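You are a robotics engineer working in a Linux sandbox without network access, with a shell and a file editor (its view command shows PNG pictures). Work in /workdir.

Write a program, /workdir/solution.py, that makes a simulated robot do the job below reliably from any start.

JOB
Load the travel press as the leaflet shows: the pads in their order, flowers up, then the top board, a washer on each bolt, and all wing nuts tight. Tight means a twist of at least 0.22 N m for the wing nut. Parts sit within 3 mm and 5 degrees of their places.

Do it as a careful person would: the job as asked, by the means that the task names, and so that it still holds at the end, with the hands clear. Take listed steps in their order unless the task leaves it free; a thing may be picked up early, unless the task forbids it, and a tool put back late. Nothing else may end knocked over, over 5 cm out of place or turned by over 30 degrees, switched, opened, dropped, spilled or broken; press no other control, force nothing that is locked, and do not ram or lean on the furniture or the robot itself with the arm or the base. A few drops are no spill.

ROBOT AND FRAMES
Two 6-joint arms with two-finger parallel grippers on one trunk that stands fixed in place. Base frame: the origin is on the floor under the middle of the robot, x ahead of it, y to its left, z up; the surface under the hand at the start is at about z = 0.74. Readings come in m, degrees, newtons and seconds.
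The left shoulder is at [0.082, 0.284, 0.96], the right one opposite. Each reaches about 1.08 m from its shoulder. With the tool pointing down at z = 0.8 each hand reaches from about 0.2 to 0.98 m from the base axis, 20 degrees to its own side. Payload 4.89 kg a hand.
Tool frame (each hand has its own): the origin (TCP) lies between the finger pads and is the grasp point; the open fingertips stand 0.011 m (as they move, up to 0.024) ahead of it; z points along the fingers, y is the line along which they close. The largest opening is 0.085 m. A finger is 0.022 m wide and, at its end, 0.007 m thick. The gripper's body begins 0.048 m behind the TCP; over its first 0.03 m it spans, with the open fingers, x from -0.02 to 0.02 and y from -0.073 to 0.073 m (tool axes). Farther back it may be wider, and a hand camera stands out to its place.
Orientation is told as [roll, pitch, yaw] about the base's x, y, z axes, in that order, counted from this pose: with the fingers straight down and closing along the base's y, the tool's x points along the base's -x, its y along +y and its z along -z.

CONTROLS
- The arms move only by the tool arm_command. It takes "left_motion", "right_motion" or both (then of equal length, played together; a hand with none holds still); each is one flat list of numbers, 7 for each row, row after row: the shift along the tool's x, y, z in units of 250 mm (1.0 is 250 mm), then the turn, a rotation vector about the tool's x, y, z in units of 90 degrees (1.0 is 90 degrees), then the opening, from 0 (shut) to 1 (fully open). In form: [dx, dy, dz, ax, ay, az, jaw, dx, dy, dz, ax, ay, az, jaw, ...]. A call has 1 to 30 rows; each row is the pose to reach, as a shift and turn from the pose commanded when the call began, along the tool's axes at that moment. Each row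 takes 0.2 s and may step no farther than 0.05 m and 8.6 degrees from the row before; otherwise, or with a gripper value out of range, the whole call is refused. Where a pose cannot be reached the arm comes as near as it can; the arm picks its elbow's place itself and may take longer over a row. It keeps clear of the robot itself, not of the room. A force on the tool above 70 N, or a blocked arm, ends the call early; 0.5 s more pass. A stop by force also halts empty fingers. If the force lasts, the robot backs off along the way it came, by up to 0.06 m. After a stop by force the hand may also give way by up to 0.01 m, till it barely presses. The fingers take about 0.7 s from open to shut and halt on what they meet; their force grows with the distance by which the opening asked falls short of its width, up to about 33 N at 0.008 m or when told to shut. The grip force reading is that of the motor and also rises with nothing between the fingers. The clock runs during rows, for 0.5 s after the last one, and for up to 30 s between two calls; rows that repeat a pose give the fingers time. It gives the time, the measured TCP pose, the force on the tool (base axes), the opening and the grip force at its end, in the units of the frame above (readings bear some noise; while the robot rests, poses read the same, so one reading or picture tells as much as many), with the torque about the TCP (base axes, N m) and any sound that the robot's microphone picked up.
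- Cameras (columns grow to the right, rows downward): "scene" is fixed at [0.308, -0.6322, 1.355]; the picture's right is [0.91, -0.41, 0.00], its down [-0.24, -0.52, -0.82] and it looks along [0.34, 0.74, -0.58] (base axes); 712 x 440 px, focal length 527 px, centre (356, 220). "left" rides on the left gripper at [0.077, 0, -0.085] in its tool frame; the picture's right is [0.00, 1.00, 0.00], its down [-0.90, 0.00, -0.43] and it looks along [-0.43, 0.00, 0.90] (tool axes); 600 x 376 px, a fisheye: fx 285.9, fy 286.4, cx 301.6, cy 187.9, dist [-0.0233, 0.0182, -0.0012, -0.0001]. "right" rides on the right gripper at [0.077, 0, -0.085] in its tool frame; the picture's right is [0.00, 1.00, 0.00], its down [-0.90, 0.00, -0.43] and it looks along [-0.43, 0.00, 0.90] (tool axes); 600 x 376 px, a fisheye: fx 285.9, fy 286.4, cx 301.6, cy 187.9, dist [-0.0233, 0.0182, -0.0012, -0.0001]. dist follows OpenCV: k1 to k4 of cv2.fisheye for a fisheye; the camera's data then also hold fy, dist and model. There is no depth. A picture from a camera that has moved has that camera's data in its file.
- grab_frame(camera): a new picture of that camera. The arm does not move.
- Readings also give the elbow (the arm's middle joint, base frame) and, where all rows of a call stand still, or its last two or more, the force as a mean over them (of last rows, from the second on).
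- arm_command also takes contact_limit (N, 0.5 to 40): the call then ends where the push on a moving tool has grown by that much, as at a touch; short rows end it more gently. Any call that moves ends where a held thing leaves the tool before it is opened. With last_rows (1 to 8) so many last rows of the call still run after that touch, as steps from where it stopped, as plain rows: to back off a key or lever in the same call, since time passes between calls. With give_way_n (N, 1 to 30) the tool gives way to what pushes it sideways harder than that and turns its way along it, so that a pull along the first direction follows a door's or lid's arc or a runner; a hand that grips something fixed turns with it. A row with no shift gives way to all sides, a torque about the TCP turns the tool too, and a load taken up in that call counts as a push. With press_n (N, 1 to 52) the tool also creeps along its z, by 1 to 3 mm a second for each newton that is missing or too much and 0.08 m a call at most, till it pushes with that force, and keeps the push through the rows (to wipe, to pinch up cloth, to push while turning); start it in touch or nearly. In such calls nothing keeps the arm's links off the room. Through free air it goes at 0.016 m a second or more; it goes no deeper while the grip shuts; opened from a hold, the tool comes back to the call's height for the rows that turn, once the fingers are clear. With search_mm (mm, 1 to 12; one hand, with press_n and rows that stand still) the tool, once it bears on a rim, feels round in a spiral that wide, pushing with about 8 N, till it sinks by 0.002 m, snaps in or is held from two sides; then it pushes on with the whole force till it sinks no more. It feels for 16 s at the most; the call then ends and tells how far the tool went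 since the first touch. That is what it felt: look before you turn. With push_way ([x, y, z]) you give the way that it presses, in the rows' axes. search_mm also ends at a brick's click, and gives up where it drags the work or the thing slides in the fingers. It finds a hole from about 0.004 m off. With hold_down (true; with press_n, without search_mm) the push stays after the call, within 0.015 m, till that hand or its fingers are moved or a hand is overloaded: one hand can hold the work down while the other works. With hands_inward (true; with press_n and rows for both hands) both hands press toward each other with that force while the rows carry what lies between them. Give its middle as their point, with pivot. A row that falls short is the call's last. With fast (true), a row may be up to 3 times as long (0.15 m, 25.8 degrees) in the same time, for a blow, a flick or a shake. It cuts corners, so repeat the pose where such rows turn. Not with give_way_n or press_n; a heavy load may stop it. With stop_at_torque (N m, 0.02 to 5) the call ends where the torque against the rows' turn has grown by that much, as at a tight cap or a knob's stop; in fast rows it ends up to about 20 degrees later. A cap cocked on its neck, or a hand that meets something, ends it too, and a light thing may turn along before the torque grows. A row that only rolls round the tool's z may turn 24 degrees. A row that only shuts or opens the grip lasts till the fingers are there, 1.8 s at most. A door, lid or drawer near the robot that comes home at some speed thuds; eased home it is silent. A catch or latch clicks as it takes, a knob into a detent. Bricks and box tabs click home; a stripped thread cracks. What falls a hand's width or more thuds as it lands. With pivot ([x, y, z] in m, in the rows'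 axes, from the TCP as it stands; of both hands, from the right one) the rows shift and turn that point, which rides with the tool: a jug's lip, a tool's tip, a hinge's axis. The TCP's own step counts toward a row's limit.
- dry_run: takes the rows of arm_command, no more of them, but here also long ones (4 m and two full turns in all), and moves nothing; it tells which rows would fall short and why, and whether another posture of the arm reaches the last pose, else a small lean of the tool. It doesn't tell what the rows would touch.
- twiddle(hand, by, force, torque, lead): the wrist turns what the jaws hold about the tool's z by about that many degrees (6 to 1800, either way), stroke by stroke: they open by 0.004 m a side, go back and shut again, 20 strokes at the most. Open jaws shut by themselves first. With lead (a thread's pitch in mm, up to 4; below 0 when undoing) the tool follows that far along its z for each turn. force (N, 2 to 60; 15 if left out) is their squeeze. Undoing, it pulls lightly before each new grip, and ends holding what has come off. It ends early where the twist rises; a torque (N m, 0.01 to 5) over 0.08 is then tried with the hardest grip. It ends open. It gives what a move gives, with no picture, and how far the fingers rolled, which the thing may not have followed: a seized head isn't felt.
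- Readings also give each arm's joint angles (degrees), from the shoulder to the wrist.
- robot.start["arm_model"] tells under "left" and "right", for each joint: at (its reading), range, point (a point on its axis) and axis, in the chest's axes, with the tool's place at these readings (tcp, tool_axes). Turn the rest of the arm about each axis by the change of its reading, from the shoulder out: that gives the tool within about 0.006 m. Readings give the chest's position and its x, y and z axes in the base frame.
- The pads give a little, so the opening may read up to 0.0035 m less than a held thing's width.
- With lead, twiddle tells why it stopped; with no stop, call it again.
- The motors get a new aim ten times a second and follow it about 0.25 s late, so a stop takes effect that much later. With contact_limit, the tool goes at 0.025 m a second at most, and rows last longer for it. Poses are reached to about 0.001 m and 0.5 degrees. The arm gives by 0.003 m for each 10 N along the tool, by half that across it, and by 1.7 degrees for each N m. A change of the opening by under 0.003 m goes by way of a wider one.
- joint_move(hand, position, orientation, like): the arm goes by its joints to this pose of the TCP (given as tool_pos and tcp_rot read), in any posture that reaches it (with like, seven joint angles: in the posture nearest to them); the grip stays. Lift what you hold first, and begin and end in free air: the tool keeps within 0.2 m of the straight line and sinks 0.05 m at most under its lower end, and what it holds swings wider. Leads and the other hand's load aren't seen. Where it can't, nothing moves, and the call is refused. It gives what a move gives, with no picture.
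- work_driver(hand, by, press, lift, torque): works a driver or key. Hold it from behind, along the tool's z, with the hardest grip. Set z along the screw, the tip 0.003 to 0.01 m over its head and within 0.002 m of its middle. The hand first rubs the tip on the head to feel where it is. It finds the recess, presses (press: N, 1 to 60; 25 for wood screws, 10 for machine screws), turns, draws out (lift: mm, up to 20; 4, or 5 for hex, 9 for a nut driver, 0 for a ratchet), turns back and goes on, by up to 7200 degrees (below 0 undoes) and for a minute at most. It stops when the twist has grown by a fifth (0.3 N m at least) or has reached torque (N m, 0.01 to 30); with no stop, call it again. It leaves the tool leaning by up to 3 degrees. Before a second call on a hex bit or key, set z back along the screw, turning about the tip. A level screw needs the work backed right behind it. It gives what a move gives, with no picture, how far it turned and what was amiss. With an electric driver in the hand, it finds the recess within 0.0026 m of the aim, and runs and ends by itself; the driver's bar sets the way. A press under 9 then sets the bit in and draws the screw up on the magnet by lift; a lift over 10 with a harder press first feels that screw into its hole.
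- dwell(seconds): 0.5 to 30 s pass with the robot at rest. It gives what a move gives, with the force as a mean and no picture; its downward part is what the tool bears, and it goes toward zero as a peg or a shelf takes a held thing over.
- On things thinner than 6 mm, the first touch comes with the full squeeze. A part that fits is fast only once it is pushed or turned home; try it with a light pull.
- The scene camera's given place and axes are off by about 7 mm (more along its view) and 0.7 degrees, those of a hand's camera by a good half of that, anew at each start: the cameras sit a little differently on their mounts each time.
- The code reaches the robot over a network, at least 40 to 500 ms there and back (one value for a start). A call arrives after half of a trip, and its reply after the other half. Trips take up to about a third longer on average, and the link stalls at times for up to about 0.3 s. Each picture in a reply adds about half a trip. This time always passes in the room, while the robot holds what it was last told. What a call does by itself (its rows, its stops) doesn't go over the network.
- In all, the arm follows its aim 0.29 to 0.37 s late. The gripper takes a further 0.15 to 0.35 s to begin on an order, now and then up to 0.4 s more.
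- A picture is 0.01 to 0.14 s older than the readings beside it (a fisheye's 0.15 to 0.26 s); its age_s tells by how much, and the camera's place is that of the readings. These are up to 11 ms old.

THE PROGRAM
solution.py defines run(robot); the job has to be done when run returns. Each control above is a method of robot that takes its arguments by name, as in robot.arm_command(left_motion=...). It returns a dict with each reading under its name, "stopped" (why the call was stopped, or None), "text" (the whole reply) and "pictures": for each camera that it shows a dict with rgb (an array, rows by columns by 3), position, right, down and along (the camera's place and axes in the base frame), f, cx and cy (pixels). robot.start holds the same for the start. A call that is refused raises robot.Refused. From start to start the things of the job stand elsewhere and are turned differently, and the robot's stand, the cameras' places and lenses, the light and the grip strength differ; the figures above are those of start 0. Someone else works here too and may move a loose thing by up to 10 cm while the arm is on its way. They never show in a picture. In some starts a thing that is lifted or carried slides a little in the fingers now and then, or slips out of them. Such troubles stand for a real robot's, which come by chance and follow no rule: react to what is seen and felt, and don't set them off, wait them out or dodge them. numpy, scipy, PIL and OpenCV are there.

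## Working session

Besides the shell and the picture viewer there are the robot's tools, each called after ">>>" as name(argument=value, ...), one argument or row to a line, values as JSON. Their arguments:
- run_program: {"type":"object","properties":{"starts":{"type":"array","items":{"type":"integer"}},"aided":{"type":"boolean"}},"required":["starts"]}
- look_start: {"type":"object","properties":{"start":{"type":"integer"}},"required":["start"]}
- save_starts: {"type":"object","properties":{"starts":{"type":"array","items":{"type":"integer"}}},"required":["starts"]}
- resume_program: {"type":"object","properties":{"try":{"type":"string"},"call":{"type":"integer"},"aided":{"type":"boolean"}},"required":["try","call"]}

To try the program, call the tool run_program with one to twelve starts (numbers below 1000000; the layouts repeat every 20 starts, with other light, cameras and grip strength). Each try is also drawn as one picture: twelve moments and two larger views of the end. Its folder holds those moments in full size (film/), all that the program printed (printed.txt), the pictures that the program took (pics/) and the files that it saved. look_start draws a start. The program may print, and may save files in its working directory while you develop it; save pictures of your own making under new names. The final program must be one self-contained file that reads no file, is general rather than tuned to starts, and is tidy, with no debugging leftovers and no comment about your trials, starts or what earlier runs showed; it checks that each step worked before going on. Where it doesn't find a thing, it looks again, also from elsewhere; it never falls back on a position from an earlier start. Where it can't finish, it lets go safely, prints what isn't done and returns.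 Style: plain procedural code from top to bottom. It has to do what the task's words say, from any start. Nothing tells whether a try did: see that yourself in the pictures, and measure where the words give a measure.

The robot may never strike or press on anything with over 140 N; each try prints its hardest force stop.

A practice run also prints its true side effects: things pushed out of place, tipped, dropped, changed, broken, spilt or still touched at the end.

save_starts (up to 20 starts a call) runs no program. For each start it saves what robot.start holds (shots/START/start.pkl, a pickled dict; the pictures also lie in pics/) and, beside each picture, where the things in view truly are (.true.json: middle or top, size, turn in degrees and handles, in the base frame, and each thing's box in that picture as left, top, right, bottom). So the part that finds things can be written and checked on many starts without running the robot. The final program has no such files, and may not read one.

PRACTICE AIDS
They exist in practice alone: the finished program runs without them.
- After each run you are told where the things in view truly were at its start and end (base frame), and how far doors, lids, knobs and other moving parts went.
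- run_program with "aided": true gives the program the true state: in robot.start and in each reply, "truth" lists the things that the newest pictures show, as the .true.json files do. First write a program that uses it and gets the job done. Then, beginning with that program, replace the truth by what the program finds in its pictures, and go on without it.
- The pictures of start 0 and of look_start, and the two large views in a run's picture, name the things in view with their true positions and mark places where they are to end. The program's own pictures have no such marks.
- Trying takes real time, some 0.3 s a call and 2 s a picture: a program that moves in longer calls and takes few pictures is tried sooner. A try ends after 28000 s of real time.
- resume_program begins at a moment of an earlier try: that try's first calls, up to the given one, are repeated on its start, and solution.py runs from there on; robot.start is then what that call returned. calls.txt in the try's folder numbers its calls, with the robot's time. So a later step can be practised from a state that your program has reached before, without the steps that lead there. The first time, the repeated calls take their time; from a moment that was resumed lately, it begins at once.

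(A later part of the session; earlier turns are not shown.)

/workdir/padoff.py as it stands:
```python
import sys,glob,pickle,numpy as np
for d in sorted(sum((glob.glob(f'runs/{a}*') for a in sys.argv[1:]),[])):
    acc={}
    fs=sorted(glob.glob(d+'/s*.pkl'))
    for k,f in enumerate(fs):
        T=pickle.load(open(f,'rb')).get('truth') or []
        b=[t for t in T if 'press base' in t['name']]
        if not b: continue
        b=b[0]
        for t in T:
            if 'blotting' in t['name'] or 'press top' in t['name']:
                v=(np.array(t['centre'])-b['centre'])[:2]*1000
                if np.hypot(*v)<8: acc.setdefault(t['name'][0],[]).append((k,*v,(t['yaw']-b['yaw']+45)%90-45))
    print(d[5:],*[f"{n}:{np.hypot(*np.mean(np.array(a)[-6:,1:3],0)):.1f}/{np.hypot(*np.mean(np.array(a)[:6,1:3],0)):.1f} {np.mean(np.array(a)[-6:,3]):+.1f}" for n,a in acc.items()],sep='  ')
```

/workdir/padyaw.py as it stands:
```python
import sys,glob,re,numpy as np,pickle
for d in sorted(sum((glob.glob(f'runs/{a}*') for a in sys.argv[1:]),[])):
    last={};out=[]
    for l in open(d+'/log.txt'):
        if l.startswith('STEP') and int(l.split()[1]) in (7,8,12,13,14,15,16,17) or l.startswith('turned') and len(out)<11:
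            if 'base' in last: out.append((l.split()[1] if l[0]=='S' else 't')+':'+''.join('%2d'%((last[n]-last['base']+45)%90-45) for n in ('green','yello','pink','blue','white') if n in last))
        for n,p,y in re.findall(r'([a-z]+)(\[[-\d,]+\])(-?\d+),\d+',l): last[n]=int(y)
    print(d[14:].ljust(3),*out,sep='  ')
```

```bash
cd /workdir; cat src/g_pads.py src/y_run.py src/z_dev.py
```

```text
# ---------------------------------------------------------------- the pads

def tipped(pad, tilt, pivot):
    """The pose of a pad's underside with its near edge (toward -x) raised about a line at x = pivot."""
    return chain(pad, (np.array([pivot, 0, 0]) - ry(tilt) @ [pivot, 0, 0], ry(tilt)))


def pinch(pad, hold, lead, slack=0.0):
    """The row whose lower finger touches a pad's near edge, with the fingers steeper than the pad by lead."""
    jaw = (PAD_THICK + slack + hold["depth"] * np.sin(np.radians(lead))) / np.cos(np.radians(lead))
    along, _, up = (rz(hold["swing"]) @ ry(lead)).T
    position = [-PAD_HALF, hold["offset"], 0] + up * jaw / 2 - along * (tip(jaw) - hold["depth"])
    rot = np.array([np.cross(hold["roll"] * up, along), hold["roll"] * up, along]).T
    return (*chain(pad, (position, rot)), jaw)


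def picking_way(face, hold):
    """Rows that reach under a pad's edge and tip it up, wedged between the closing fingers."""
    pad = chain(face, (-UP * PAD_THICK, rz(hold["side"])))
    rise = -np.degrees(np.arcsin(pad[1][2, 0]))
    lead, tilt = max(hold["slope"] - rise, 5), max(hold["tilt"] - rise, 2)
    under = pinch(raised(pad, -0.002), hold, lead, 0.006)
    way = [(under[0] - pad[1][:, 0] * (hold["depth"] * np.cos(np.radians(lead)) + 0.005), *under[1:]), under]
    return way + [pinch(tipped(pad, tilt * share, STAND_HALF), hold, lead + (2 - lead) * share) for share in np.linspace(0, 1, 7)]


def laying_way(hold):
    """Rows that set a pad's far edge on the stack and let its near edge down between the bolts."""
    tilt, place = hold["tilt"] + 3, kit["press"] + [0, 0, hold["side"] + hold["turn"]]
    back = 0.012 * (1 - np.cos(np.radians(tilt))) + PAD_THICK * np.sin(np.radians(tilt)) - 0.001
    toward = rz(place[2])[:, 0]
    way = [(*pinch(tipped(flat(place - toward * (back + more), kit["stack"] + over), tilt, PAD_HALF), hold, 0)[:2], 0.0)
           for more, over in ((0.004, BOLT_HEIGHT + 0.012 - kit["stack"]), (0.004, 0.003), (0, 0.001))]
    for share in np.linspace(0, 1, 7):
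        pad = tipped(flat(place - toward * back * (1 - share), kit["stack"]), tilt + (7 - tilt) * share, PAD_HALF)
        way.append(pinch(pad, hold, 38 * share, 0.007))
    return way + [(way[-1][0] - toward * 0.02, *way[-1][1:])]


def choose_hold(name, face):
    """The plainest choice of hand, edge and slope that leaves room for taking a pad and for laying it; or None."""
    def awkwardness(hold):
        sideways = sum(abs(wrap(yaw + hold["side"] + turn + SIDE[hold["hand"]] * 75)) for turn in (0, hold["turn"]))
        return (50 * abs(hold["offset"]) + (hold["slope"] - 45) / 15 + (hold["tilt"] - 21) / 20 + 3 * bool(hold["turn"])
                + sideways / 70 + 0.5 * (hold["roll"] == SIDE[hold["hand"]])
                + 9 * (kit["tried"].count((name, hold["hand"], hold["side"], hold["turn"])) > 2))

    yaw = bearing(face[1][:, 0])
    options = dict(hand=SIDE, side=(0, 90, -90), roll=(1, -1), turn=(0, 90, -90, 180), slope=(45, 52, 58), tilt=(21, 27, 33, 39),
                   offset=(0, 0.01, -0.01, 0.018, -0.018), depth=[0.016], swing=[0])
    choices = sorted((dict(zip(options, values)) for values in itertools.product(*options.values())), key=awkwardness)
    for room, most, ignored in ((0.005, 2.7, ()), (0.002, 3.4, ()), (0.002, 7, ()), (0.0005, 99, ("nut",))):
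        for hold in (hold for hold in choices if awkwardness(hold) < most):
            hand, picking, laying = hold["hand"], picking_way(face, hold), laying_way(hold)
            rows = [picking[0], picking[5], picking[-1], laying[0], laying[2], laying[-1]]
            but = (name, *ignored)
            if (all(reachable(hand, row) for row in rows)
                    and all(clearance(hand, row[:2], row[2], but) > room for row in rows[:3])
                    and all(clearance(hand, row[:2], row[2], (*but, "press")) > room for row in rows[3:])
                    and allowed(hand, way_to(hand, rows[0][:2])[:-3:3] + rows)):
                return hold
    return None


def measure_hold(view, hold):
    """Find in a picture by the other hand how the pad sits in the fingers."""
    def face(numbers):
        seat = dict(hold, offset=numbers[0], depth=numbers[1], swing=numbers[2])
        tool = pinch((np.zeros(3), np.eye(3)), seat, 0)[:2]
        sagged = (np.array([-0.05, 0, 0]) + ry(numbers[3]) @ [0.05, 0, PAD_THICK], ry(numbers[3]))
        return chain(measured(hold["hand"]), relative(tool, sagged))

    guess, best = np.array([hold["offset"], hold["depth"], hold["swing"], 0]), (None, 0)
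    for deeper, swing in itertools.product((0, -0.007, 0.007), (0, -8, 8, -16, 16)):
        if best[1] < 0.85:
            best = max(best, fit([view], [view["image"]], lambda n, view: placed(face(n), PAD_EDGE), guess + [0, deeper, swing, 0],
                                 [0.004, 0.004, 4, 1.5], (10, 6, 3, 2)), key=lambda each: each[1])
    log("hold share", best[1])
    if best[1] > 0.6:
        hold.update(zip(("offset", "depth", "swing"), best[0]))
    return best[1] > 0.6


def draw_back(face, home):
    """Draw a pad some way back to its pose on its stand, with two fingertips on its face."""
    off = (face[0] - home[0]) * [1, 1, 0]
    way, swing = unit(off) * min(length(off), 0.044), bearing(home[1][:, 0]) - bearing(face[1][:, 0])
    spot = face[0] + UP * tip(0) - unit(off - face[1][:, 2] * (off @ face[1][:, 2])) * min(length(off - way / 2), 0.042)
    poses = [(hand, upright(spot, bearing(way) + turn)) for hand in hands_for(spot) for turn in (0, 180, 90, -90)]
    hand, pose, later = first_allowed((hand, pose, (spot - way, rz(swing) @ pose[1])) for hand, pose in poses if strain(hand, pose) < 120)
    travel(hand, raised(pose, 0.015), 0.028)
    sink(hand, 0.019 + max(spot[2] - tip(0) - home[0][2], 0), 0.002)
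    move(hand, arms[hand]["pose"][0] - way, later[1], step=0.004, turn=3, press_n=4)
    shift(hand, UP * 0.02, step=0.005)


def in_press(face, thickness):
    """Whether a pad or the top board lies level on the stack, where the bolts hold it in its place."""
    miss = inner(flat(kit["press"], kit["stack"] + thickness), face[0])
    return length(miss) < 0.01 and abs(miss[2]) < 0.005 and tilt_of(face[1]) < 5


def take_pad(name, face):
    """Pinch a pad's edge and lift it; one that has slid is first drawn back onto its stand. Gives the hold."""
    home = flat(kit["stands"].get(name, kit["sheets"][name][0]), STAND_HEIGHT + PAD_THICK)
    for draws in range(8):
        slid = draws < 5 and gap_between(face, home) > 0.012 and length(face[0] - home[0]) < 0.075
        hold = None if slid else choose_hold(name, face)
        if hold or gap_between(face, home) < 0.004:
            break
        draw_back(face, home)
        face = locate_sheet(name)
    if not hold:
        raise Mishap("no hand finds room to take it")
    kit["tried"].append((name, hold["hand"], hold["side"], hold["turn"]))
    hand, way = hold["hand"], picking_way(face, hold)
    make_room(hand, way)
    travel(hand, raised(way[0], 0.025), way[0][2])
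    if sink(hand, 0.025, 0.005, 4) or move(hand, *way[1], step=0.004, contact_limit=4):
        move(hand, *raised(way[0], 0.003), step=0.006)
        raise Mishap("the fingers met something beside it")
    try:
        if hold["tilt"] < 30:  # shutting anew from ajar gives the full squeeze, but a steep pad would slide meanwhile
            play(hand, rows_along(hand, way[2:]))
            play(hand, rows_along(hand, [(None, None, 0.0085), (None, None, 0.0)]))
        else:
            play(hand, rows_along(hand, way[2:6] + [(*row[:2], 0.0) for row in way[6:]]))
        grasp(hand, PAD_THICK)
    except Mishap:
        play(hand, rows_along(hand, way[::-1], 0.006))
        raise
    arms[hand]["way back"] = way[::-1]
    shift(hand, UP * 0.03, step=0.012)
    return hold


def set_pad_down(hold):
    """Carry a pad over the press, where the other hand's camera sees both, and let it down on the stack."""
    hand, watcher = hold["hand"], OTHER[hold["hand"]]
    over = laying_way(hold)[0]
    waits = ((over[0] - rz(turn) @ unit(over[1][:, 2] * [1, 1, 0]) * 0.13, over[1]) for turn in (0, 45, -45, 90, -90))
    wait = next((pose for pose in waits if reachable(hand, pose) and allowed(hand, way_to(hand, pose))), over[:2])
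    travel(hand, wait, height=0.21 if hold["turn"] else 0.14)
    locate_press([watcher], [row[:2] for row in laying_way(hold)[::5]])
    for _ in range(4):
        move(hand, *laying_way(hold)[0], step=0.02)
        if measure_hold(picture(watcher), hold) and gap_between(laying_way(hold)[0], arms[hand]["pose"]) < 0.008:
            break
    else:
        raise Mishap("it does not show well in the fingers")
    way = laying_way(hold)
    move(hand, *way[0], step=0.003)
    if move(hand, *way[1], step=0.005, contact_limit=3) and measured(hand)[0][2] > way[1][0][2] + 0.006:
        raise Mishap("it met a bolt")
    move(hand, *way[2], step=0.002)
    arms[hand]["load"] = None
    play(hand, rows_along(hand, way[3:-1]))
    move(hand, *way[-1], step=0.004)
    away = way[-1][0] + 3 * (way[-1][0] - way[-2][0]) + UP * 0.08, way[-1][1]
    away = away if allowed(hand, [(*away, None)]) else raised(way[-1], 0.08)
    make_room(hand, [away], 0.15)
    move(hand, *away)


def lies_square(view):
    """Whether a pad's outline shows on the stack within 3 mm and 5 degrees of its place."""
    found = [fit([view], [view["image"]], lambda n, view: placed(flat(n, kit["stack"]), PAD_EDGE),
                 kit["press"] + rz(kit["press"][2] + way)[:, 0] * 0.0015, [0.001, 0.001, 2], (2, 2)) for way in range(0, 360, 90)]
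    log("pad off", *[(brief((place - kit["press"]) * [1000, 1000, 1]), round(share, 2)) for place, share in found])
    return any(share > 0.4 and length(place[:2] - kit["press"][:2]) < 0.003 and abs(place[2] - kit["press"][2]) < 5
               for place, share in found)


def check_layer(name, thickness):
    """See with the nearer hand that a pad or the top board lies square on the stack, and only then count it as laid."""
    before = {"laid": kit["laid"], "stack": kit["stack"], "sheets": {**kit["sheets"], name: (kit["press"], BOLT_HEIGHT)}}
    kit.update(laid=kit["laid"] + [name], stack=kit["stack"] + thickness)
    del kit["sheets"][name]
    hands = sorted(SIDE, key=lambda hand: length(posture(hand, arms[hand]["pose"])[0][:2] - kit["press"][:2]))
    try:
        view = locate_press(hands, facing=bearing(-arms[hands[0]]["pose"][1][:, 0]))
        if name in PAD_ORDER and not lies_square(view):
            raise Mishap("it does not lie square on the press")
    except Mishap:
        kit.update(before)
        raise


def lay_pad(name):
    face = locate_sheet(name)
    if not in_press(face, PAD_THICK):
        set_pad_down(take_pad(name, face))
    check_layer(name, PAD_THICK)


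# ---------------------------------------------------------------- the job

def let_go(hand):
    """Put back what a hand holds, or else set it down, and draw the hand up."""
    way, bracing = arms[hand]["way back"], arms[hand]["bracing"]
    arms[hand].update({"way back": [], "bracing": False})
    if bracing:
        play(hand, rows_along(hand, way, 0.004))
    elif arms[hand]["load"] and way:
        travel(hand, raised(way[0], 0.02), height=0.21)
        sink(hand, 0.02, 0.003)
        arms[hand]["load"] = None
        play(hand, rows_along(hand, way[1:], 0.006))
    elif arms[hand]["load"]:
        sink(hand, arms[hand]["pose"][0][2] - kit["level"], 0.005)
        release(hand)
    if arms[hand]["pose"][0][2] < kit["level"] + 0.13:
        move(hand, flat([*arms[hand]["pose"][0][:2], 0], 0.135)[0], step=0.02)


def withdraw(hand):
    let_go(hand)
    if gap_between(arms[hand]["pose"], rest_pose(hand)) > 0.02:
        travel(hand, rest_pose(hand), OPEN)


def attempt(step, *arguments, tries=6):
    """Do a step, and after a mishap do it anew. Gives the last mishap if it never worked."""
    for _ in range(tries):
        try:
            step(*arguments)
            return None
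        except (Mishap, ValueError, IndexError, cv2.error) as mishap:
            reason = str(mishap)
            print(step.__name__, *arguments, "-", reason)
        for way_out, hand in itertools.product((let_go, withdraw), [*SIDE, *SIDE]):
            try:
                way_out(hand)
            except Mishap as mishap:
                print("letting go -", mishap)
        if step in (lay_washer, start_nut):
            kit.update(washers=[], nuts=[])
    return reason


def run(robot):
    rig.update(robot.start, robot=robot)
    kit["level"] = TABLE_ABOUT + MAT_THICK
    for hand in SIDE:
        arms[hand] = {"pose": measured(hand), "jaw": OPEN, "doubt": np.zeros(3), "lens": np.zeros(6),
                      "load": None, "way back": [], "bracing": False}
    steps = [("the survey", survey)] + [(f"the {name} pad", lay_pad, name) for name in PAD_ORDER]
    steps += [("the top board", lay_top)]
    for part, step in (("washer", lay_washer), ("nut", start_nut)):
        steps += [(f"{part} {number + 1}", step, corner) for number, corner in enumerate(CORNERS)]
    steps += [("tightening", tighten_nuts)]
    for number, (_, *step) in enumerate(steps):
        reason = attempt(*step)
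        if reason:
            print(f"Not done ({reason}):", ", ".join(each[0] for each in steps[number:]))
            break
    for hand in SIDE:
        attempt(withdraw, hand)


# ---- dev
import pickle, sys, time, traceback, copy
np.set_printoptions(precision=4, suppress=True, linewidth=220)
LOG = open('log.txt', 'w'); DEV = dict(n=0, calls=0, seen=set())
def log(*a):
    LOG.write(' '.join(str(x) for x in a) + '\n'); LOG.flush()
def where():
    f = sys._getframe(2); out = []
    while f and f.f_code.co_name not in ('run', 'attempt'):
        if f.f_code.co_name not in ('play', 'move', 'shift', 'w', 'call'): out.append(f.f_code.co_name)
        f = f.f_back
    return '/'.join(out[::-1])
_call = call
def call(control, **a):
    r = _call(control, **a); DEV['calls'] += 1
    ch = []
    for t in r.get('truth') or []:
        if 'yaw' not in t: continue
        key = (t['name'], tuple(t['centre']), t['yaw'], t['tilt'])
        if key not in DEV['seen']:
            DEV['seen'].add(key); ch.append(f"{t['name'][:5] if 'press' not in t['name'] else t['name'][13:17]}{[round(x*1000) for x in t['centre']]}{t['yaw']:.0f},{t['tilt']}".replace(' ', ''))
    w = where(); ch = '| ' + ' '.join(ch) if ch else ''
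    if control == 'grab_frame':
        DEV['n'] += 1; c = a['camera']
        name = f"s{DEV['n']:03d}_{c}_{[x for x in w.split('/') if x not in ('picture','look','look_near','overview','<listcomp>','<genexpr>')][-1]}.pkl"
        pickle.dump(dict(pic=r['pictures'][c], cam=c, r={k: v for k, v in rig.items() if k not in ('pictures', 'robot', 'truth')}, truth=r.get('truth'), kit=kit, arms=arms), open(name, 'wb'))
        log(DEV['calls'], 'PIC', name, ch)
    elif control == 'dry_run':
        if 'short' in r['text']: log(DEV['calls'], 'DRY', w, r['text'][:230].replace('\n', ' '))
    elif control != 'dwell' or ch or 'picture' not in w:
        h = DEV['h'] = 'left' if 'left_motion' in a else 'right' if 'right_motion' in a else DEV.get('h', 'right')
        ex = [l[:110] for l in r['text'].split('\n') if not l.startswith(('time_s', 'left_', 'right_', 'chest', 'left joints allow', 'right joints allow'))]
        ex = ['TOUCH' if 'force on the tool changed by as much' in l else l for l in ex]
        log(DEV['calls'], r['time_s'], w, h[0], *[str(x).replace(' ', '') for x in ([round(x * 1000, 1) for x in r[h + '_tool_pos']], r[h + '_tcp_rot'], r[h + '_force'])], 'T', r[h + '_ft_torque'][2], 'o', round(r[h + '_opening'] * 1000, 1), r[h + '_gripper_force'], ('>> ' + ' ; '.join(ex)) if ex else '', ch)
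    return r
def brief(x):
    if isinstance(x, dict): return 'view' if 'rgb' in x else {k: brief(v) for k, v in x.items()}
    if isinstance(x, (list, tuple)): return [brief(v) for v in x]
    if isinstance(x, np.ndarray): return Rotation.from_matrix(x).as_euler('xyz', degrees=True).round(1).tolist() if x.shape == (3, 3) else x.round(4).tolist()
    return round(float(x), 4) if isinstance(x, (float, np.floating)) else x
def spy(name, after=None):
    if name not in globals(): return
    f = globals()[name]
    def w(*a, **k):
        t = time.process_time(); r = f(*a, **k)
        log('   =', name, brief(r), brief(after(*a)) if after else '', f'{time.process_time()-t:.1f}s'); return r
    w.__name__ = name; globals()[name] = w
for _n in 'choose_hold see_nut see_washer locate_sheet feel_bolt'.split(): spy(_n)
spy('calibrate', lambda h, v, s: arms[h]['lens']); spy('measure_hold', lambda v, h: [h['offset'], h['depth'], h['swing']])
spy('see_press', lambda v: kit['press']); spy('note_metal', lambda v: [kit['washers'], kit['nuts']])
_attempt = attempt
def attempt(step, *a, **k):
    DEV['step'] = DEV.get('step', 0) + 1
    if RESUME:
        st = DEV['st'] = DEV.get('st') or min(map(pickle.loads, RESUME), key=lambda st: abs(st.get('time', rig['time_s']) - rig['time_s']) + sum(gap_between(st['arms'][h]['pose'], measured(h)) for h in SIDE))
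        if DEV['step'] < st['step']: return None
        if DEV['step'] == st['step']: kit.update(snug=[], started=[], blocked=[]); kit.update(st['kit']); arms.update(st['arms']); DEV['calls'] = st.get('calls', 0)
    if DEV['step'] > LAST: return None
    now = call('dwell', seconds=0.5)['time_s']
    log('STEP', DEV['step'], step.__name__, a[:1], 'call', DEV['calls'])
    pickle.dump(dict(step=DEV['step'], kit=kit, arms=arms, time=now, calls=DEV['calls']), open(f"step{DEV['step']:02d}.st", 'wb'))
    return _attempt(step, *a, **k)
_print = print
def print(*a): _print(*a); log('PRINT', *a)
```

```bash
cd /workdir; sed -n 1,240p src/h_parts.py
```

```text
# ---------------------------------------------------------------- the top board and the washers

def upright(point, yaw):
    return np.array(point, float), rz(yaw) @ DOWN


def strain(hand, pose):
    """How far a pose turns the last joint from its middle."""
    return abs(lean_and_yaw(hand, pose)[3] - posture(hand, pose)[2])


def first_allowed(choices):
    """The first (hand, pose, later pose) that the robot itself finds in reach."""
    for hand, pose, later in itertools.islice(choices, 25):
        if allowed(hand, way_to(hand, pose)) and allowed(hand, way_to(hand, later)):
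            return hand, pose, later
    raise Mishap("no hand finds room to take it")


def come_down(hand, pose, jaw, to_floor=False):
    """Bring the open fingers down round a part, to a pose or on from there till they touch."""
    travel(hand, raised(pose, 0.024), jaw, 0.12)
    centre(hand, pose[0])
    touched = sink(hand, 0.024 - 0.004 * to_floor, 0.004, 4)
    if to_floor and not touched:
        centre(hand, pose[0])
        touched = sink(hand, 0.008, 0.0012)
    if touched and measured(hand)[0][2] > pose[0][2] + 0.003:
        kit["blocked"].append(pose)
        raise Mishap("the fingers met something on the way down")
    if not to_floor:
        centre(hand, pose[0], (1, 1, not touched))


def pick_up(hand, pose, jaw, width, to_floor=False):
    """Take a part at a tool pose and lift it clear. Gives the pose at which the fingers shut."""
    come_down(hand, pose, jaw, to_floor)
    grasp(hand, width)
    shut = measured(hand)
    arms[hand]["way back"] = [shut, (None, None, jaw)]
    shift(hand, UP * 0.03, step=0.01)
    return shut


def hover(hand, pose):
    """Bring a part to a pose just over the bolts."""
    travel(hand, raised(pose, 0.016), height=0.115)
    centre(hand, pose[0])
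    if sink(hand, 0.016, 0.004):
        raise Mishap("it met something over the press")


def seat(hand, aim, depth, enough, spacing, pecks=12, twist=0):
    """Lower the held part over a bolt, feeling round for it; at the aim the part would just touch the bolt.

    A nut is also twisted under a light push, which rights it and draws it down once the thread takes.
    """
    centre(hand, aim)
    trim = (arms[hand]["pose"][0] - aim) * [1, 1, 0]
    for number in range(pecks):
        goal = aim + rz(137.5 * number)[:, 0] * spacing * np.sqrt(max(0, number - 1))
        if number:
            hop(hand, goal + trim)
        sink(hand, arms[hand]["pose"][0][2] - aim[2] + depth, 0.0012)
        trim += 0.4 * (goal - measured(hand)[0]) * [1, 1, 0]
        turn_hand(hand, twist, 12, press_n=3)
        if measured(hand)[0][2] < aim[2] - enough:
            arms[hand]["way back"] = []
            return
        if twist:
            shift(hand, UP * 0.003, step=0.002)
            turn_hand(hand, -twist, 15)
    raise Mishap("it does not go over the bolt")


def hop(hand, point):
    """Rise a little and move over a point."""
    above = [0, 0, max(point[2], measured(hand)[0][2]) + 0.0025]
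    play(hand, rows_along(hand, [(spot * [1, 1, 0] + above, None, None) for spot in (arms[hand]["pose"][0], point)], 0.003))


def measure_top(hand, within):
    """The pose of the top board in the fingers, told by its holes in the hand's own camera."""
    view, tool = picture(hand), measured(hand)
    holes = joined([placed((np.array([*corner, 0]) * BOLT_SPAN, np.eye(3)), circle(0.005, 24)) for corner in CORNERS])
    best = None, 0
    for aside, tilt in itertools.product((0, 0.005, -0.005), (0, 6, -6, 12, -12)):
        if best[1] < 0.8:
            guess = chain(tool, (within[0] + [aside, 0, 0], ry(tilt) @ within[1]))
            best = max(best, fit_shape([view], lambda toward: holes, guess, [0.001, 0.003, 0.003, 4, 0.3, 0.5], (10, 5, 3, 2)),
                       key=lambda each: each[1])
    log("top in hand", brief(relative(chain(tool, within), best[0])), best[1])
    if best[1] < 0.55:
        raise Mishap("its holes do not show")
    return relative(tool, best[0])


def fit_top(face):
    """Take the top board by its handle and lower it over the bolts."""
    reach = 0.003 + tip(0)

    def choices():
        for turn, hand, side in itertools.product((0, 180, 90, -90), hands_for(face[0]), (90, -90)):
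            pose = chain(face, upright(UP * reach, -SIDE[hand] * side))
            later = upright(flat(kit["press"], PRESS_HEIGHT + reach)[0], kit["press"][2] + turn - SIDE[hand] * side)
            if clearance(hand, pose, 0.04, ("top", "handle")) > 0 and reachable(hand, later):
                yield hand, pose, later

    def aim():
        return chain(flat(kit["press"] + [0, 0, turn], BOLT_HEIGHT + TOP_THICK), inverse(within))

    hand, pose, later = first_allowed(choices())
    within = relative(pick_up(hand, pose, 0.04, 2 * HANDLE_HALF[0]), face)
    turn = round(wrap(bearing(chain(later, within)[1][:, 0]) - kit["press"][2]) / 90) * 90
    shift(hand, UP * 0.05, step=0.02)
    locate_press([OTHER[hand]])
    travel(hand, raised(aim(), 0.021), height=0.115)
    within = measure_top(hand, within)
    move(hand, *raised(aim(), 0.021), step=0.004, turn=3)
    sink(hand, 0.016, 0.004)
    seat(hand, aim()[0], 0.008, 0.005, 0.0006)
    sink(hand, 0.022, 0.003, 6)
    if measured(hand)[0][2] > aim()[0][2] - (BOLT_HEIGHT - kit["stack"]) + 0.004:
        play(hand, [(*arms[hand]["pose"], 0.0)] * 10, press_n=8)
    release(hand, 0.02)
    shift(hand, UP * 0.04)


def lay_top():
    face = locate_sheet("top")
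    if not in_press(face, TOP_THICK):
        fit_top(face)
    check_layer("top", TOP_THICK)


def locate_bolts(hand):
    return locate_press([hand, OTHER[hand]], height=0.22, facing=kit["press"][2])


def feel_bolt(hand, corner, yaw, shape, within, thickness):
    """The TCP's position at which a held washer or nut is right over a bolt and just touches it.

    The part may have slid in the fingers. A touch of its rim on the bolt tells its height, and the camera the rest.
    """
    rot = upright(within, yaw)[1]
    aim = bolt_top(corner) + UP * thickness / 2 - rot @ within
    hover(hand, (aim + rot[:, 1] * 0.0065 + UP * 0.005, rot))
    if not sink(hand, 0.012, 0.0012):
        raise Mishap("the bolt is not where it was seen")
    view, tool = picture(hand), measured(hand)
    expected = outer(tool, within + [0, 0, tool[0][2] - aim[2]])
    score, pose = match_shape([view], shape, [tool[1] @ ry(tilt) @ DOWN for tilt in (0, 6, -6)], expected, 0.006, 0.0003)[0]
    slid = inner((expected, tool[1]), pose[0])
    log("in hand", round(score, 2), slid, round(tool[0][2] - aim[2], 4), round(tilt_of(pose[1])), within)
    aim = np.array([*aim[:2], tool[0][2]]) - rot[:, 0] * slid[0] * (abs(slid[0]) > 0.0008 and abs(slid[1]) < 0.001)
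    hop(hand, aim)
    return aim


def search_metal():
    """Look at the press, over the mat and round it for washers and nuts."""
    views = [locate_bolts("left")]
    note_metal(views + [overview(x, y, 0.31) for x, y in ((0.06, 0.28), (-0.1, 0.3), (-0.1, 0.05), (0.08, 0.05), (0.08, -0.2),
                                                         (-0.12, -0.2), (-0.1, -0.42), (0.08, -0.42))])


def locate_part(kind, see, least):
    """Find the next loose washer or nut, strike it from the list, and give its pose."""
    for search in (False, True):
        if search:
            search_metal()
        others = [spot for other in ("washers", "nuts") if other != kind and search for spot in kit[other]]
        for about in kit[kind] + others:
            score, pose = see(look_round(about, 0.16 + max(floors(about))), about)
            for each in ("washers", "nuts") if score > least else (kind,):
                kit[each] = [spot for spot in kit[each] if spot is not about]
            if score > least:
                return pose
    raise Mishap(f"no more {kind} are in sight")


def grip_at(point, yaw, lean, low, width):
    """The tool pose whose fingers shut round a point, with their lowest corner at a height."""
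    rot = rz(yaw) @ ry(lean) @ DOWN
    sine, cosine = abs(np.sin(np.radians(lean))), np.cos(np.radians(lean))
    inset = np.clip((point[2] - low) / (sine + cosine), 0.004, 0.011)
    along = (point[2] - low - inset * sine) / cosine
    return point - rot @ [(inset - 0.011) * np.sign(lean), 0, tip(width) - along], rot


def floor_under(pose):
    """The z of the surface on which a small part lies."""
    return kit["level"] + max([floor for floor in floors(pose[0], 0.003) if kit["level"] + floor < pose[0][2] + 0.002], default=-MAT_THICK)


def free_spots(hand):
    """Points on the mat with much room round them that a hand can reach."""
    spots = [outer(flat(kit["mat"]), [x, y, 0]) for y in np.arange(-0.36, 0.38, 0.02) for x in np.arange(-0.12, 0.1, 0.02)]
    spots = np.array([spot for spot in spots if all(reachable(hand, upright(spot + UP * 0.03, yaw)) for yaw in (-60, 60))])
    return spots[np.argsort(0.05 * length(spots[:, :2]) - np.minimum(0.06, gaps_to_things(spots + UP * 0.004)))]


def put_aside(kind, part, choices, jaw, to_floor):
    """Take a part in the first allowed way and set it down at that way's later pose."""
    hand, pose, later = first_allowed(choices)
    log("aside", hand, brief(pose), brief(later))
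    within = relative(pick_up(hand, pose, jaw(pose), None, to_floor), part)
    travel(hand, raised(later, 0.02))
    sink(hand, 0.022, 0.002)
    kit[kind].insert(0, outer(measured(hand), within[0]))
    release(hand, 0.016)
    shift(hand, UP * 0.04, step=0.01)


def tip_washer(washer):
    """Push a washer that lies too flat to pinch half over the mat's edge, where it tips up; the fingers serve as a fork."""
    jaw, behind = 0.01, 0.022

    def choices():
        for swing, hand, flip in itertools.product(sorted(range(-120, 121, 5), key=abs), hands_for(washer[0]), (0, 180)):
            back = rz(kit["mat"][2] + swing)[:, 0]
            spots = flat([*washer[0][:2], 0], 0.0005)[0] - np.arange(-0.003, 0.35, 0.001)[:, None] * back
            spots = spots[off_mat(spots) < 0.004]
            poses = [upright(spot + back * behind + UP * tip(jaw), bearing(back) + flip) for spot in (*spots[::15], spots[-1])]
            if off_mat(spots[-1]) > 0.002 and gaps_to_things(spots[-1]) > 0.03 and all(clearance(hand, pose, jaw) > 0 for pose in poses):
                yield hand, poses[0], poses[-1]

    if floor_under(washer) != kit["level"]:
        raise Mishap("a washer lies flat where the fingers cannot get it up")
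    hand, pose, later = first_allowed(choices())
    come_down(hand, pose, jaw, True)
    way = later[0] - pose[0]
    shift(hand, way, step=0.005, contact_limit=3)
    kit["washers"].insert(0, measured(hand)[0] + unit(way) * behind - UP * tip(jaw))
    shift(hand, UP * 0.03 - unit(way) * 0.005, step=0.005)


def rack_washer(washer):
    """Take a washer that leans on something and lay it on a free strip."""
    strip = max(kit["strips"], key=lambda spot: gaps_to_things(spot, ("strip",)))
```

```bash
cd /workdir; sed -n 241,480p src/h_parts.py
```

```text
    low, downhill = floor_under(washer) + 0.0005, bearing(washer[1][:, 2])

    def choices():
        for room, hand, turn, aside, flip in itertools.product((0.001, -0.003, -0.02), hands_for(washer[0]), (0, 180),
                                                               (0, 0.005, -0.005, 0.009, -0.009), (0, 180)):
            position, rot = grip_at(washer[0], downhill + turn, 0, low, 2 * WASHER_RADIUS)
            pose, later = (position + rot[:, 0] * aside, rot), rz(kit["mat"][2] + flip) @ DOWN
            middle = flat([*strip[:2], 0], STRIP_HEIGHT + washer[0][2] - low)[0]
            if clearance(hand, pose, WASHER_JAW, ("press",)) > room:
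                yield hand, pose, (middle - later @ inner(pose, washer[0]), later)

    put_aside("washers", washer, choices(), lambda pose: WASHER_JAW, True)


def take_washer(corner):
    """Lift the next washer off its strip; a fallen one is first put back. Gives the hand and the washer's place in it."""
    def choices():
        for room, hand, turn in itertools.product((0.001, -0.004, -0.02), hands_for(washer[0]), (0, 180, 15, -15)):
            pose = grip_at(washer[0], kit["mat"][2] + turn, 0, washer[0][2] - 0.004, 2 * WASHER_RADIUS)
            if clearance(hand, pose, WASHER_JAW, ("strip",)) > room:
                yield hand, pose, upright(bolt_top(corner) + UP * 0.02, kit["press"][2])

    for _ in range(5):
        washer = locate_part("washers", see_washer, 0.5)
        if tilt_of(washer[1]) > 12:
            rack_washer(washer)
        elif washer[0][2] < floor_under(washer) + 0.005:
            tip_washer(washer)
        else:
            hand, pose, _ = first_allowed(choices())
            return hand, inner(pick_up(hand, pose, WASHER_JAW, 2 * WASHER_RADIUS), washer[0]) * [1, 0, 1]
    raise Mishap("the washer does not stay on its strip")


def lay_washer(corner):
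    hand, within = take_washer(corner)
    seat(hand, feel_bolt(hand, corner, kit["press"][2], washer_edges, within, WASHER_THICK), 0.008, 0.004, 0.0005)
    release(hand)
    view = locate_bolts(hand)
    score = rings(view, bolt_top(corner) + UP * (PRESS_HEIGHT + 0.001 - BOLT_HEIGHT), 0.002)[0][0]
    log("washer on", score)
    if score < 0.42:
        raise Mishap("the washer is not on its bolt")
    kit["washered"].append(corner)
    see_press(view)


# ---------------------------------------------------------------- the wing nuts

def stand_nut(nut):
    """Move a nut that lies, leans or is hard to get at to a free spot: upright if there is room, else turned toward a hand."""
    lying, floor, wings = tilt_of(nut[1]) > 50, floor_under(nut), bearing(nut[1][:, 1])
    low = floor + (0.0005 if lying else 0.003)
    tips = outer(nut, [0, 0, 0.005]) - UP * abs(nut[1][2, 1]) * NUT_SPAN / 2
    spots = {hand: free_spots(hand) for hand in SIDE}

    def righting():
        leans = (25, -25, 15, -15, 40, -40) if lying else (0, 15, -15, 25, -25, 40, -40)
        for hand, lean, flip in itertools.product(hands_for(nut[0]), leans, (90, -90)):
            pose = grip_at(tips, wings + flip, lean, low, NUT_SPAN)
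            within = relative(pose, nut)
            needed = np.degrees(np.arctan2(within[1][0, 2], -within[1][2, 2]))
            if abs(needed) > 95 or clearance(hand, pose, NUT_SPAN + 0.01, ("press",) * (floor > kit["level"] + 0.03)) < 0.001:
                continue
            rots = [rz(yaw) @ ry(np.clip(needed, -65, 65)) @ DOWN for yaw in (0, 45, -45, 90, -90, 135, -135)]
            laters = ((spot + UP * NUT_HEIGHT / 2 - rot @ within[0], rot) for spot in spots[hand][:4] for rot in rots)
            laters = (later for later in laters if clearance(hand, raised(later, 0.007), NUT_SPAN + 0.016) > 0.005)
            yield from ((hand, pose, later) for later in itertools.islice(laters, 2))

    def shifting():
        for room, across, hand, lean, lowest, flip, aside in itertools.product(
                (0.001, -0.005), (90, 0) if lying else (0, 90), hands_for(nut[0]), (0, -25, 25),
                sorted({low, max(low, kit["level"] + 0.001)}), (0, 180), (0, 0.005, -0.005)):
            position, rot = grip_at(tips if across else nut[0], wings + across + flip, lean, lowest, NUT_HEIGHT)
            pose = position + rot[:, 0] * aside, rot
            if not (lean and aside) and clearance(hand, pose, jaw(pose)) > room:
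                spot = spots[hand][0]
                handy = rz((kit["mat"][2] + 135 * SIDE[hands_for(spot)[0]] - bearing(nut[1][:, 2])) * lying)
                yield hand, pose, chain((spot, handy), (pose[0] - [*nut[0][:2], floor], rot))

    def jaw(pose):
        return 0.01 + (NUT_SPAN if abs(pose[1][:, 1] @ nut[1][:, 1]) > 0.7 else NUT_HEIGHT)

    put_aside("nuts", nut, itertools.chain(itertools.islice(righting(), 10), shifting()), jaw, lying)


def take_anew(hand, width):
    """Let a nut go, roll back by half a turn and shut the fingers on it again."""
    arms[hand]["load"] = None
    rows = [(*arms[hand]["pose"], NUT_SPAN + 0.011)]
    rows += rolling(rows[0], -179.9)
    play(hand, rows + [rows[-1], (*rows[-1][:2], 0.0)])
    arms[hand]["load"] = width
    if not holds(hand):
        release(hand)
        raise Mishap("the fingers lost the nut's wings")


def take_nut():
    """Lift the next nut by its wing tips, after standing it up if need be. Gives the hand and the nut's place in it."""
    for _ in range(5):
        nut = locate_part("nuts", see_nut, 0.38)
        floor = floor_under(nut)
        grips = [grip_at(nut[0], bearing(nut[1][:, 1]) + flip, 0, floor + low, NUT_SPAN) for low in (0.006, 0.0105) for flip in (90, -90)]
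        for hand in hands_for(nut[0]) if tilt_of(nut[1]) < 8 else []:
            for pose in sorted(grips, key=lambda pose: pose[0][2] + 1e-5 * strain(hand, pose)):
                if clearance(hand, pose, NUT_SPAN + 0.01) > 0 and allowed(hand, way_to(hand, pose)):
                    shut = pick_up(hand, pose, NUT_SPAN + 0.01, NUT_SPAN)
                    return hand, inner(shut, [*nut[0][:2], floor + NUT_HEIGHT / 2]) * [1, 0, 1]
        stand_nut(nut)
    raise Mishap("the nut does not stand up")


def screw_on(corner):
    """Set the next nut on a bolt and give it its first turns, held by its wing tips. Gives the hand."""
    hand, within = take_nut()
    yaw = posture(hand, upright(bolt_top(corner), 0))[2] + 140
    seat(hand, feel_bolt(hand, corner, yaw, nut_edges, within, NUT_HEIGHT), 0.004, 0.0013, 0.0008, pecks=2, twist=260)
    kit["started"].append(corner)
    for _ in range(8):
        take_anew(hand, NUT_SPAN)
        lower = (*raised(arms[hand]["pose"], -PITCH / 2), 0.0)
        play(hand, [lower] + rolling(lower, 179.9))
    release(hand)
    shift(hand, UP * 0.025, step=0.012)
    return hand


def see_nut_on_bolt(hand, corner):
    about = bolt_top(corner) + UP * 0.002
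    for facing in (40, 0, 80):
        view = look_near([hand], about, BOLT_HEIGHT + 0.16, facing=-SIDE[hand] * facing)
        score, pose = match_shape([view], nut_edges, [rz(yaw) for yaw in range(0, 180, 3)], about, 0.02, 0.0005)[0]
        log("nut on", score, pose[0] - about)
        if score > 0.36:
            return fit_shape([view], nut_edges, pose, [0.002, 0.002, 1e-6, 1, 1, 4])[0]
    kit["started"] = [other for other in kit["started"] if other != corner]
    raise Mishap("the nut is not on its bolt")


def start_nut(corner):
    hand = hands_for(bolt_top(corner))[0] if corner in kit["started"] else screw_on(corner)
    see_nut_on_bolt(hand, corner)
    locate_bolts(hand)


def brace_press(hand):
    """Set a hand's shut fingers beside a corner of the base, so that it cannot turn with the other hand's nuts."""
    side, press = SIDE[hand], flat(kit["press"])
    outward = press[1][:, 0] * side
    working = [upright(bolt_top((x, -side)) + UP * 0.02, yaw) for x in (1, -1) for yaw in (-90, 0, 90)]

    def choices():
        for (lean, roll), swing in itertools.product(((48, 90), (48, -90), (36, 0), (30, 0)), (45, 60, 75)):
            rot = rz(kit["press"][2] - 90 * side - swing) @ ry(-lean) @ rz(roll * side) @ DOWN
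            tips = fingertips((0, rot))
            spot = outer(press, [side * BOARD_HALF, side * BOLT_SPAN, 0.002 - tips[:, 2].min()])
            pose = spot - tips[np.argmin(tips @ outward)] * [1, 1, 0] + outward * 0.007, rot
            if clearance(hand, pose, 0, ("wings",)) > 0.004 and all(hands_apart(hand, pose, other) > 0.125 for other in working):
                yield hand, pose, pose

    _, pose, _ = first_allowed(choices())
    travel(hand, raised(pose, 0.07), 0.0)
    centre(hand, pose[0])
    if sink(hand, 0.07, 0.005, 4) and measured(hand)[0][2] > pose[0][2] + 0.005:
        raise Mishap("the fingers met something beside the press")
    arms[hand].update({"bracing": True, "way back": [(*pose, None)]})


def fingertips(pose):
    return outer(pose, np.concatenate(gripper_pieces(0)[0:4:3]))


def square_press(hand, corner, yaw):
    """Push the base with the bracing fingers till it has a yaw, about the nut that the other hand holds."""
    outward = rz(yaw)[:, 0] * SIDE[hand]
    edge = measured(OTHER[hand])[0] @ outward + BOARD_HALF - SIDE[hand] * corner[0] * BOLT_SPAN
    gap = (fingertips(arms[hand]["pose"]) @ outward).min() - edge
    shift(hand, -outward * np.clip(gap + 0.0015, 0, 0.02), step=0.002)


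def feels_tight(hand):
    """Turn a nut on in small steps while it resists, and tell whether it bore the twist that counts as tight."""
    twists = [0.0]
    for _ in range(35):
        turn_hand(hand, 1.8, 2)
        twists.append(rig[hand + "_ft_torque"][2])
        if twists[-1] < 0.1 or np.mean(twists[-2:]) >= TIGHT:
            return twists[-1] >= 0.1
    raise Mishap("the press turns with the nut")


def tighten_nut(corner, yaw):
    """Run a nut down and turn it tight, gripped by its boss. Gives the angle by which it turned."""
    hand = "left" if corner[1] > 0 else "right"
    if not busy(OTHER[hand]):
        let_go(hand)
        locate_press([hand, OTHER[hand]])
        brace_press(OTHER[hand])
    nut = see_nut_on_bolt(hand, corner)
    spot = flat([*nut[0][:2], 0], PRESS_HEIGHT + 0.004 + tip(0))[0]
    heading = posture(hand, upright(spot, 0))[2]
    roll = 60 + wrap(bearing(nut[1][:, 1]) - BOSS_FLAT - heading - 60, 180)
    come_down(hand, upright(spot, heading + roll), 0.032)
    grasp(hand, 2 * BOSS_RADIUS)
    square_press(OTHER[hand], corner, yaw)
    for _ in range(40):
        stroke = lean_and_yaw(hand, arms[hand]["pose"])[3] - heading + 70
        if stroke < 5:
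            take_anew(hand, 2 * BOSS_RADIUS)
            roll += 180
        elif turn_hand(hand, stroke, 2 if corner in kit["snug"] else 12, stop_at_torque=0.18) and feels_tight(hand):
            angle = heading + roll - lean_and_yaw(hand, measured(hand))[3]
            log("turned", corner, angle)
            kit["snug"].append(corner)
            release(hand, 0.02)
            shift(hand, UP * 0.03, step=0.015)
            return angle
    raise Mishap("a nut does not get tight")


def tighten_nuts():
    """Go round the nuts till all four are found tight one after the other, since tightening one can ease another."""
    yaw, firm = kit["press"][2], 0
    for corner in CORNERS * 5:
        firm = firm + 1 if tighten_nut(corner, yaw) < 16 else 0
        if firm == len(CORNERS):
            return
    raise Mishap("the nuts do not stay tight")
```

```bash
cd /workdir; cat tight.py; cat lg.sh; python padoff.py 037 2>&1 | tail -14; python padyaw.py 037 2>&1 | tail -14; grep -n PRINT runs/037_*/log.txt
```

```text
import sys,glob,re,numpy as np
for f in sorted(sum((glob.glob(f'runs/{a}*/log.txt') for a in sys.argv[1:] if a!='-v'),[])):
    top=None;step=0;nuts={};T=[];out=[]
    for l in open(f):
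        if l.startswith('STEP'): step=int(l.split()[1])
        for n,p,y in re.findall(r'(wing|top)(\[[-\d,]+\])(-?\d+)',l):
            p=np.array(eval(p))
            if n=='top': top=(p,int(y))
            elif step>=16 and top: nuts[tuple(np.sign(p-top[0])[:2].tolist())]=int(y)
        if step==16 and 'turn_nut' in l: T.append(re.search(r' T (\S+)',l)[1].replace('0.','.'))
        if l.startswith(('turned','DONE')) or l.startswith('PRINT') and step>=16:
            if '-v' in sys.argv: print(l.strip()[:22],T[-6:],len(T),top,[(nuts[c]-top[1])%360 for c in sorted(nuts)[::-1]] if top else '')
            out.append(f"{float(l.split()[-1]):.0f}/{T[-1]}" if l[0]=='t' else l.strip()); T=[]
    print(f.split('/')[1],*out,top)
# lg.sh run from to  : log without travel lines
awk -v a="^STEP $2 " -v b="^STEP $3 " '$0~a{p=1} $0~b{p=0} p' /workdir/runs/$1/log.txt | awk '($0 !~ /travel|make_room/ || $0 ~ />>/) && ($0 !~ /PIC/ || $0 ~ /\|/)' | cut -c1-${4:-200}
037_start120  g:1.7/2.3 +1.0  y:1.1/1.0 +1.0  p:1.3/0.8 +0.7  b:2.1/1.5 +0.0  w:0.7/2.1 +0.0  t:1.1/0.2 +0.0
037_start121  g:2.1/2.5 +0.8  y:2.1/1.7 +0.7  p:2.1/2.0 +0.8  b:2.0/1.8 +0.7  w:1.0/0.4 +0.0  t:1.1/1.3 +0.0
037_start124  g:1.1/1.8 +1.5  y:2.0/1.8 +1.0  p:2.3/1.7 +1.0  b:2.2/2.2 +1.0  w:2.1/2.2 +1.0  t:0.2/0.0 +0.0
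037_start125  g:2.0/1.7 +0.2  y:1.7/0.6 +0.2  p:1.5/0.2 -1.8  b:1.5/0.7 -1.5  w:1.5/1.5 +0.0  t:1.4/0.8 +0.0
037_start129  g:1.7/2.3 +0.3  y:1.4/1.0 +0.0  p:1.8/0.8 +0.0  b:2.0/1.8 +0.0  w:2.0/2.8 -0.7  t:1.0/1.0 -0.3
037_start131  g:1.3/2.7 +1.0  y:1.6/1.1 +0.0  p:2.0/1.2 -0.2  b:2.5/1.0 +0.5  w:0.5/1.3 +1.0  t:1.1/0.7 +0.0
037_start132  g:2.0/2.2 +0.0  y:2.0/1.3 -0.2  p:2.0/1.2 -0.8  b:2.1/0.8 -0.8  w:1.5/1.5 -0.5  t:0.5/1.0 -0.2
037_start133  g:1.5/1.4 +0.3  y:1.8/2.8 +0.0  p:1.3/2.1 +1.0  b:1.2/0.6 +2.0  w:1.5/2.7 +0.0  t:1.2/0.2 +0.0
037_start135  g:1.1/0.7 +1.0  y:1.1/0.7 +0.2  p:2.0/1.5 +1.0  b:1.5/1.7 +2.0  w:1.1/2.0 +1.0  t:1.1/1.4 +0.0
037_start136  g:1.7/1.8 -0.8  y:1.7/1.1 -0.5  p:2.3/1.4 -0.5  b:2.3/1.8 +0.5  w:1.3/0.2 +0.5  t:0.5/0.7 -0.5
037_start137  g:2.0/2.0 +0.3  y:0.6/1.2 +0.2  p:0.3/0.5 +0.2  b:1.7/2.0 +0.0  w:1.5/0.9 -0.3  t:1.2/0.0 +0.0
037_start139  g:2.0/3.0 +0.7  y:1.8/1.9 +0.3  p:1.8/2.2 -0.3  b:1.7/1.3 +0.3  w:0.7/0.7 +1.0  t:0.5/1.2 +0.0
120  7: 1 1 0-1 0  8: 1 1 0-1 0  12: 1 1 0-1 0  13: 1 1 1 0 1  14: 1 1 0-1 0  15: 0 1 0-1 0  16: 1 1 1 0 0  t: 0 1 0 0 0  t: 1 1 1 0 0  t: 1 2 1 1 1  t: 2 1 0 1 1  17: 1 2 1 0 1
121  7: 0 0 0 0 0  8: 0 0 0 0 0  12: 0 0 0 0 0  13: 1 0 0 0 0  14: 0 0-1-1-1  15: 0 0-1-1-1  16: 0 0-1-1-1  t: 0 0 0 0-1  t: 0 0 0 0 0  t: 0 0 0 0-1  t: 1 1 1 1 0  17: 0 0 0 0 0
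124  7: 1 0 0 0 0  8: 1 0 0 0 0  12: 1 0 0 0 0  13: 0 0 0 0-1  14: 0 0-1 0-1  15: 1 0 0 0 0  16: 2 1 1 1 1  t: 1 0 0 0 0  t: 3 1 1 1 1  t: 2 2 2 1 1  t: 2 1 1 1 1  17: 1 1 1 1 1
125  7: 1 0-1 0 0  8: 1 0-1 0 0  12: 1 0-1 0 0  13: 1 1-1 0 0  14: 1 0-1-1 0  15: 1 1 0 0 0  16:-1-1-2-2 0  t: 1 1-1-1 0  t: 1 1-1-1 0  t: 0 0-1-1 0  t: 1 1-1-1 0  17: 1 1-1-1 0
129  7: 1 0 0 0-1  8: 1 0 0 0-1  12: 0 0 0 0-1  13: 0 0 0 0 0  14: 1 1 0 0 0  15: 0 0-1 0-1  16: 1 0 0 0 0  t: 1 0 0 0 0  t: 0-1-1 0-1  t: 1 1 0 0 0  t: 1 0 1 0-1  17: 1 1 0 0 0
131  7: 0 0-1 0 1  8: 0 0-1 0 1  12: 0 0-1 0 1  13: 0 0-1 0 1  14: 0 0 0 1 1  15: 0-1-1 0 2  16: 2 2 1 2 2  t: 1 1-1-1 0  t: 1 0 0 0 1  t: 1 0 0 0 1  t: 1 0 0 1 1  17: 0 0 0-1 1
132  7: 0 0 0-1 0  8: 0 0 0-1-1  12: 0 0 0-1 0  13: 1 0 0 0 0  14: 0-2-2-1-2  15: 0 0 0 1 0  16: 0 0-1-1 0  t: 0 0 0 0 0  t: 0 0-1-1 0  t: 0 0-1-1 0  t: 0 0-1-1 0  17: 1 1 0 0 0
133  7: 0 0 0 0 0  8: 0 0 0 0 0  12: 0 0 0 0 0  13: 0 0-1 0-1  14: 0 0 0 0 0  15: 1 1 1 1 0  16: 1 0 1 1 0  t: 0 0 1 1 0  t: 1 2 2 2 2  t: 0 0 1 2 0  t: 0 0 1 2 0  17: 1 0 1 2 0
135  7: 1 0 0 1 0  8: 1 0 0 0 0  12: 1 0 0 0 0  13: 1 0 0 0 0  14: 2 0-1 0 0  15: 1 0 0 1 0  16: 1 0 0 0 0  t: 1 2 2 1 1  t: 1 1 1 2 1  t: 1 0 1 1 1  t: 2 1 1 3 1  17: 1 1 1 2 1
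136  7:-1-1 0 0 0  8:-1-1 0 0 0  12:-1-1 0 1 0  13:-1-1 0 1 1  14:-1-2-1 0 0  15:-1-2-1-1 0  16:-1-1 0 0 1  t:-1 0 0 1 1  t:-1 0 0 1 1  t:-1-1 0 1 1  t:-1-1 0 1 1  17:-1 0 0 1 2
137  7: 1 0 0-1-1  8: 1 0 0-1-1  12: 1 0 0 0-1  13: 1 1-1-1-1  14: 0-1-1-2-2  15: 0 0 0 0 0  16: 1 1 0 0 0  t: 2 2 0 0 0  t: 0 0 0 0-1  t: 0 0 0-1-1  t: 1 1 1 0 0  17: 0 0 0 0-1
139  7: 1 0 0 0 1  8: 1 0-1 0 0  12: 1 0-1 0 1  13: 1 1 1 0 1  14: 0 0-1 0 0  15: 1 0-1 0 1  16: 1 1 0 1 2  t: 1 0-1 0 1  t: 1 1 0 1 1  t: 1 0 1 0 1  t: 1 1 1 1 1  17: 1 0-1 0 1
runs/037_start121/log.txt:432:PRINT start_nut (-1, 1) - it does not go over the bolt
runs/037_start121/log.txt:654:PRINT tighten_nuts - the fingers lost the nut's wings
runs/037_start129/log.txt:489:PRINT start_nut (1, -1) - the part slipped
runs/037_start137/log.txt:211:PRINT lay_top - the fingers met something on the way down
```

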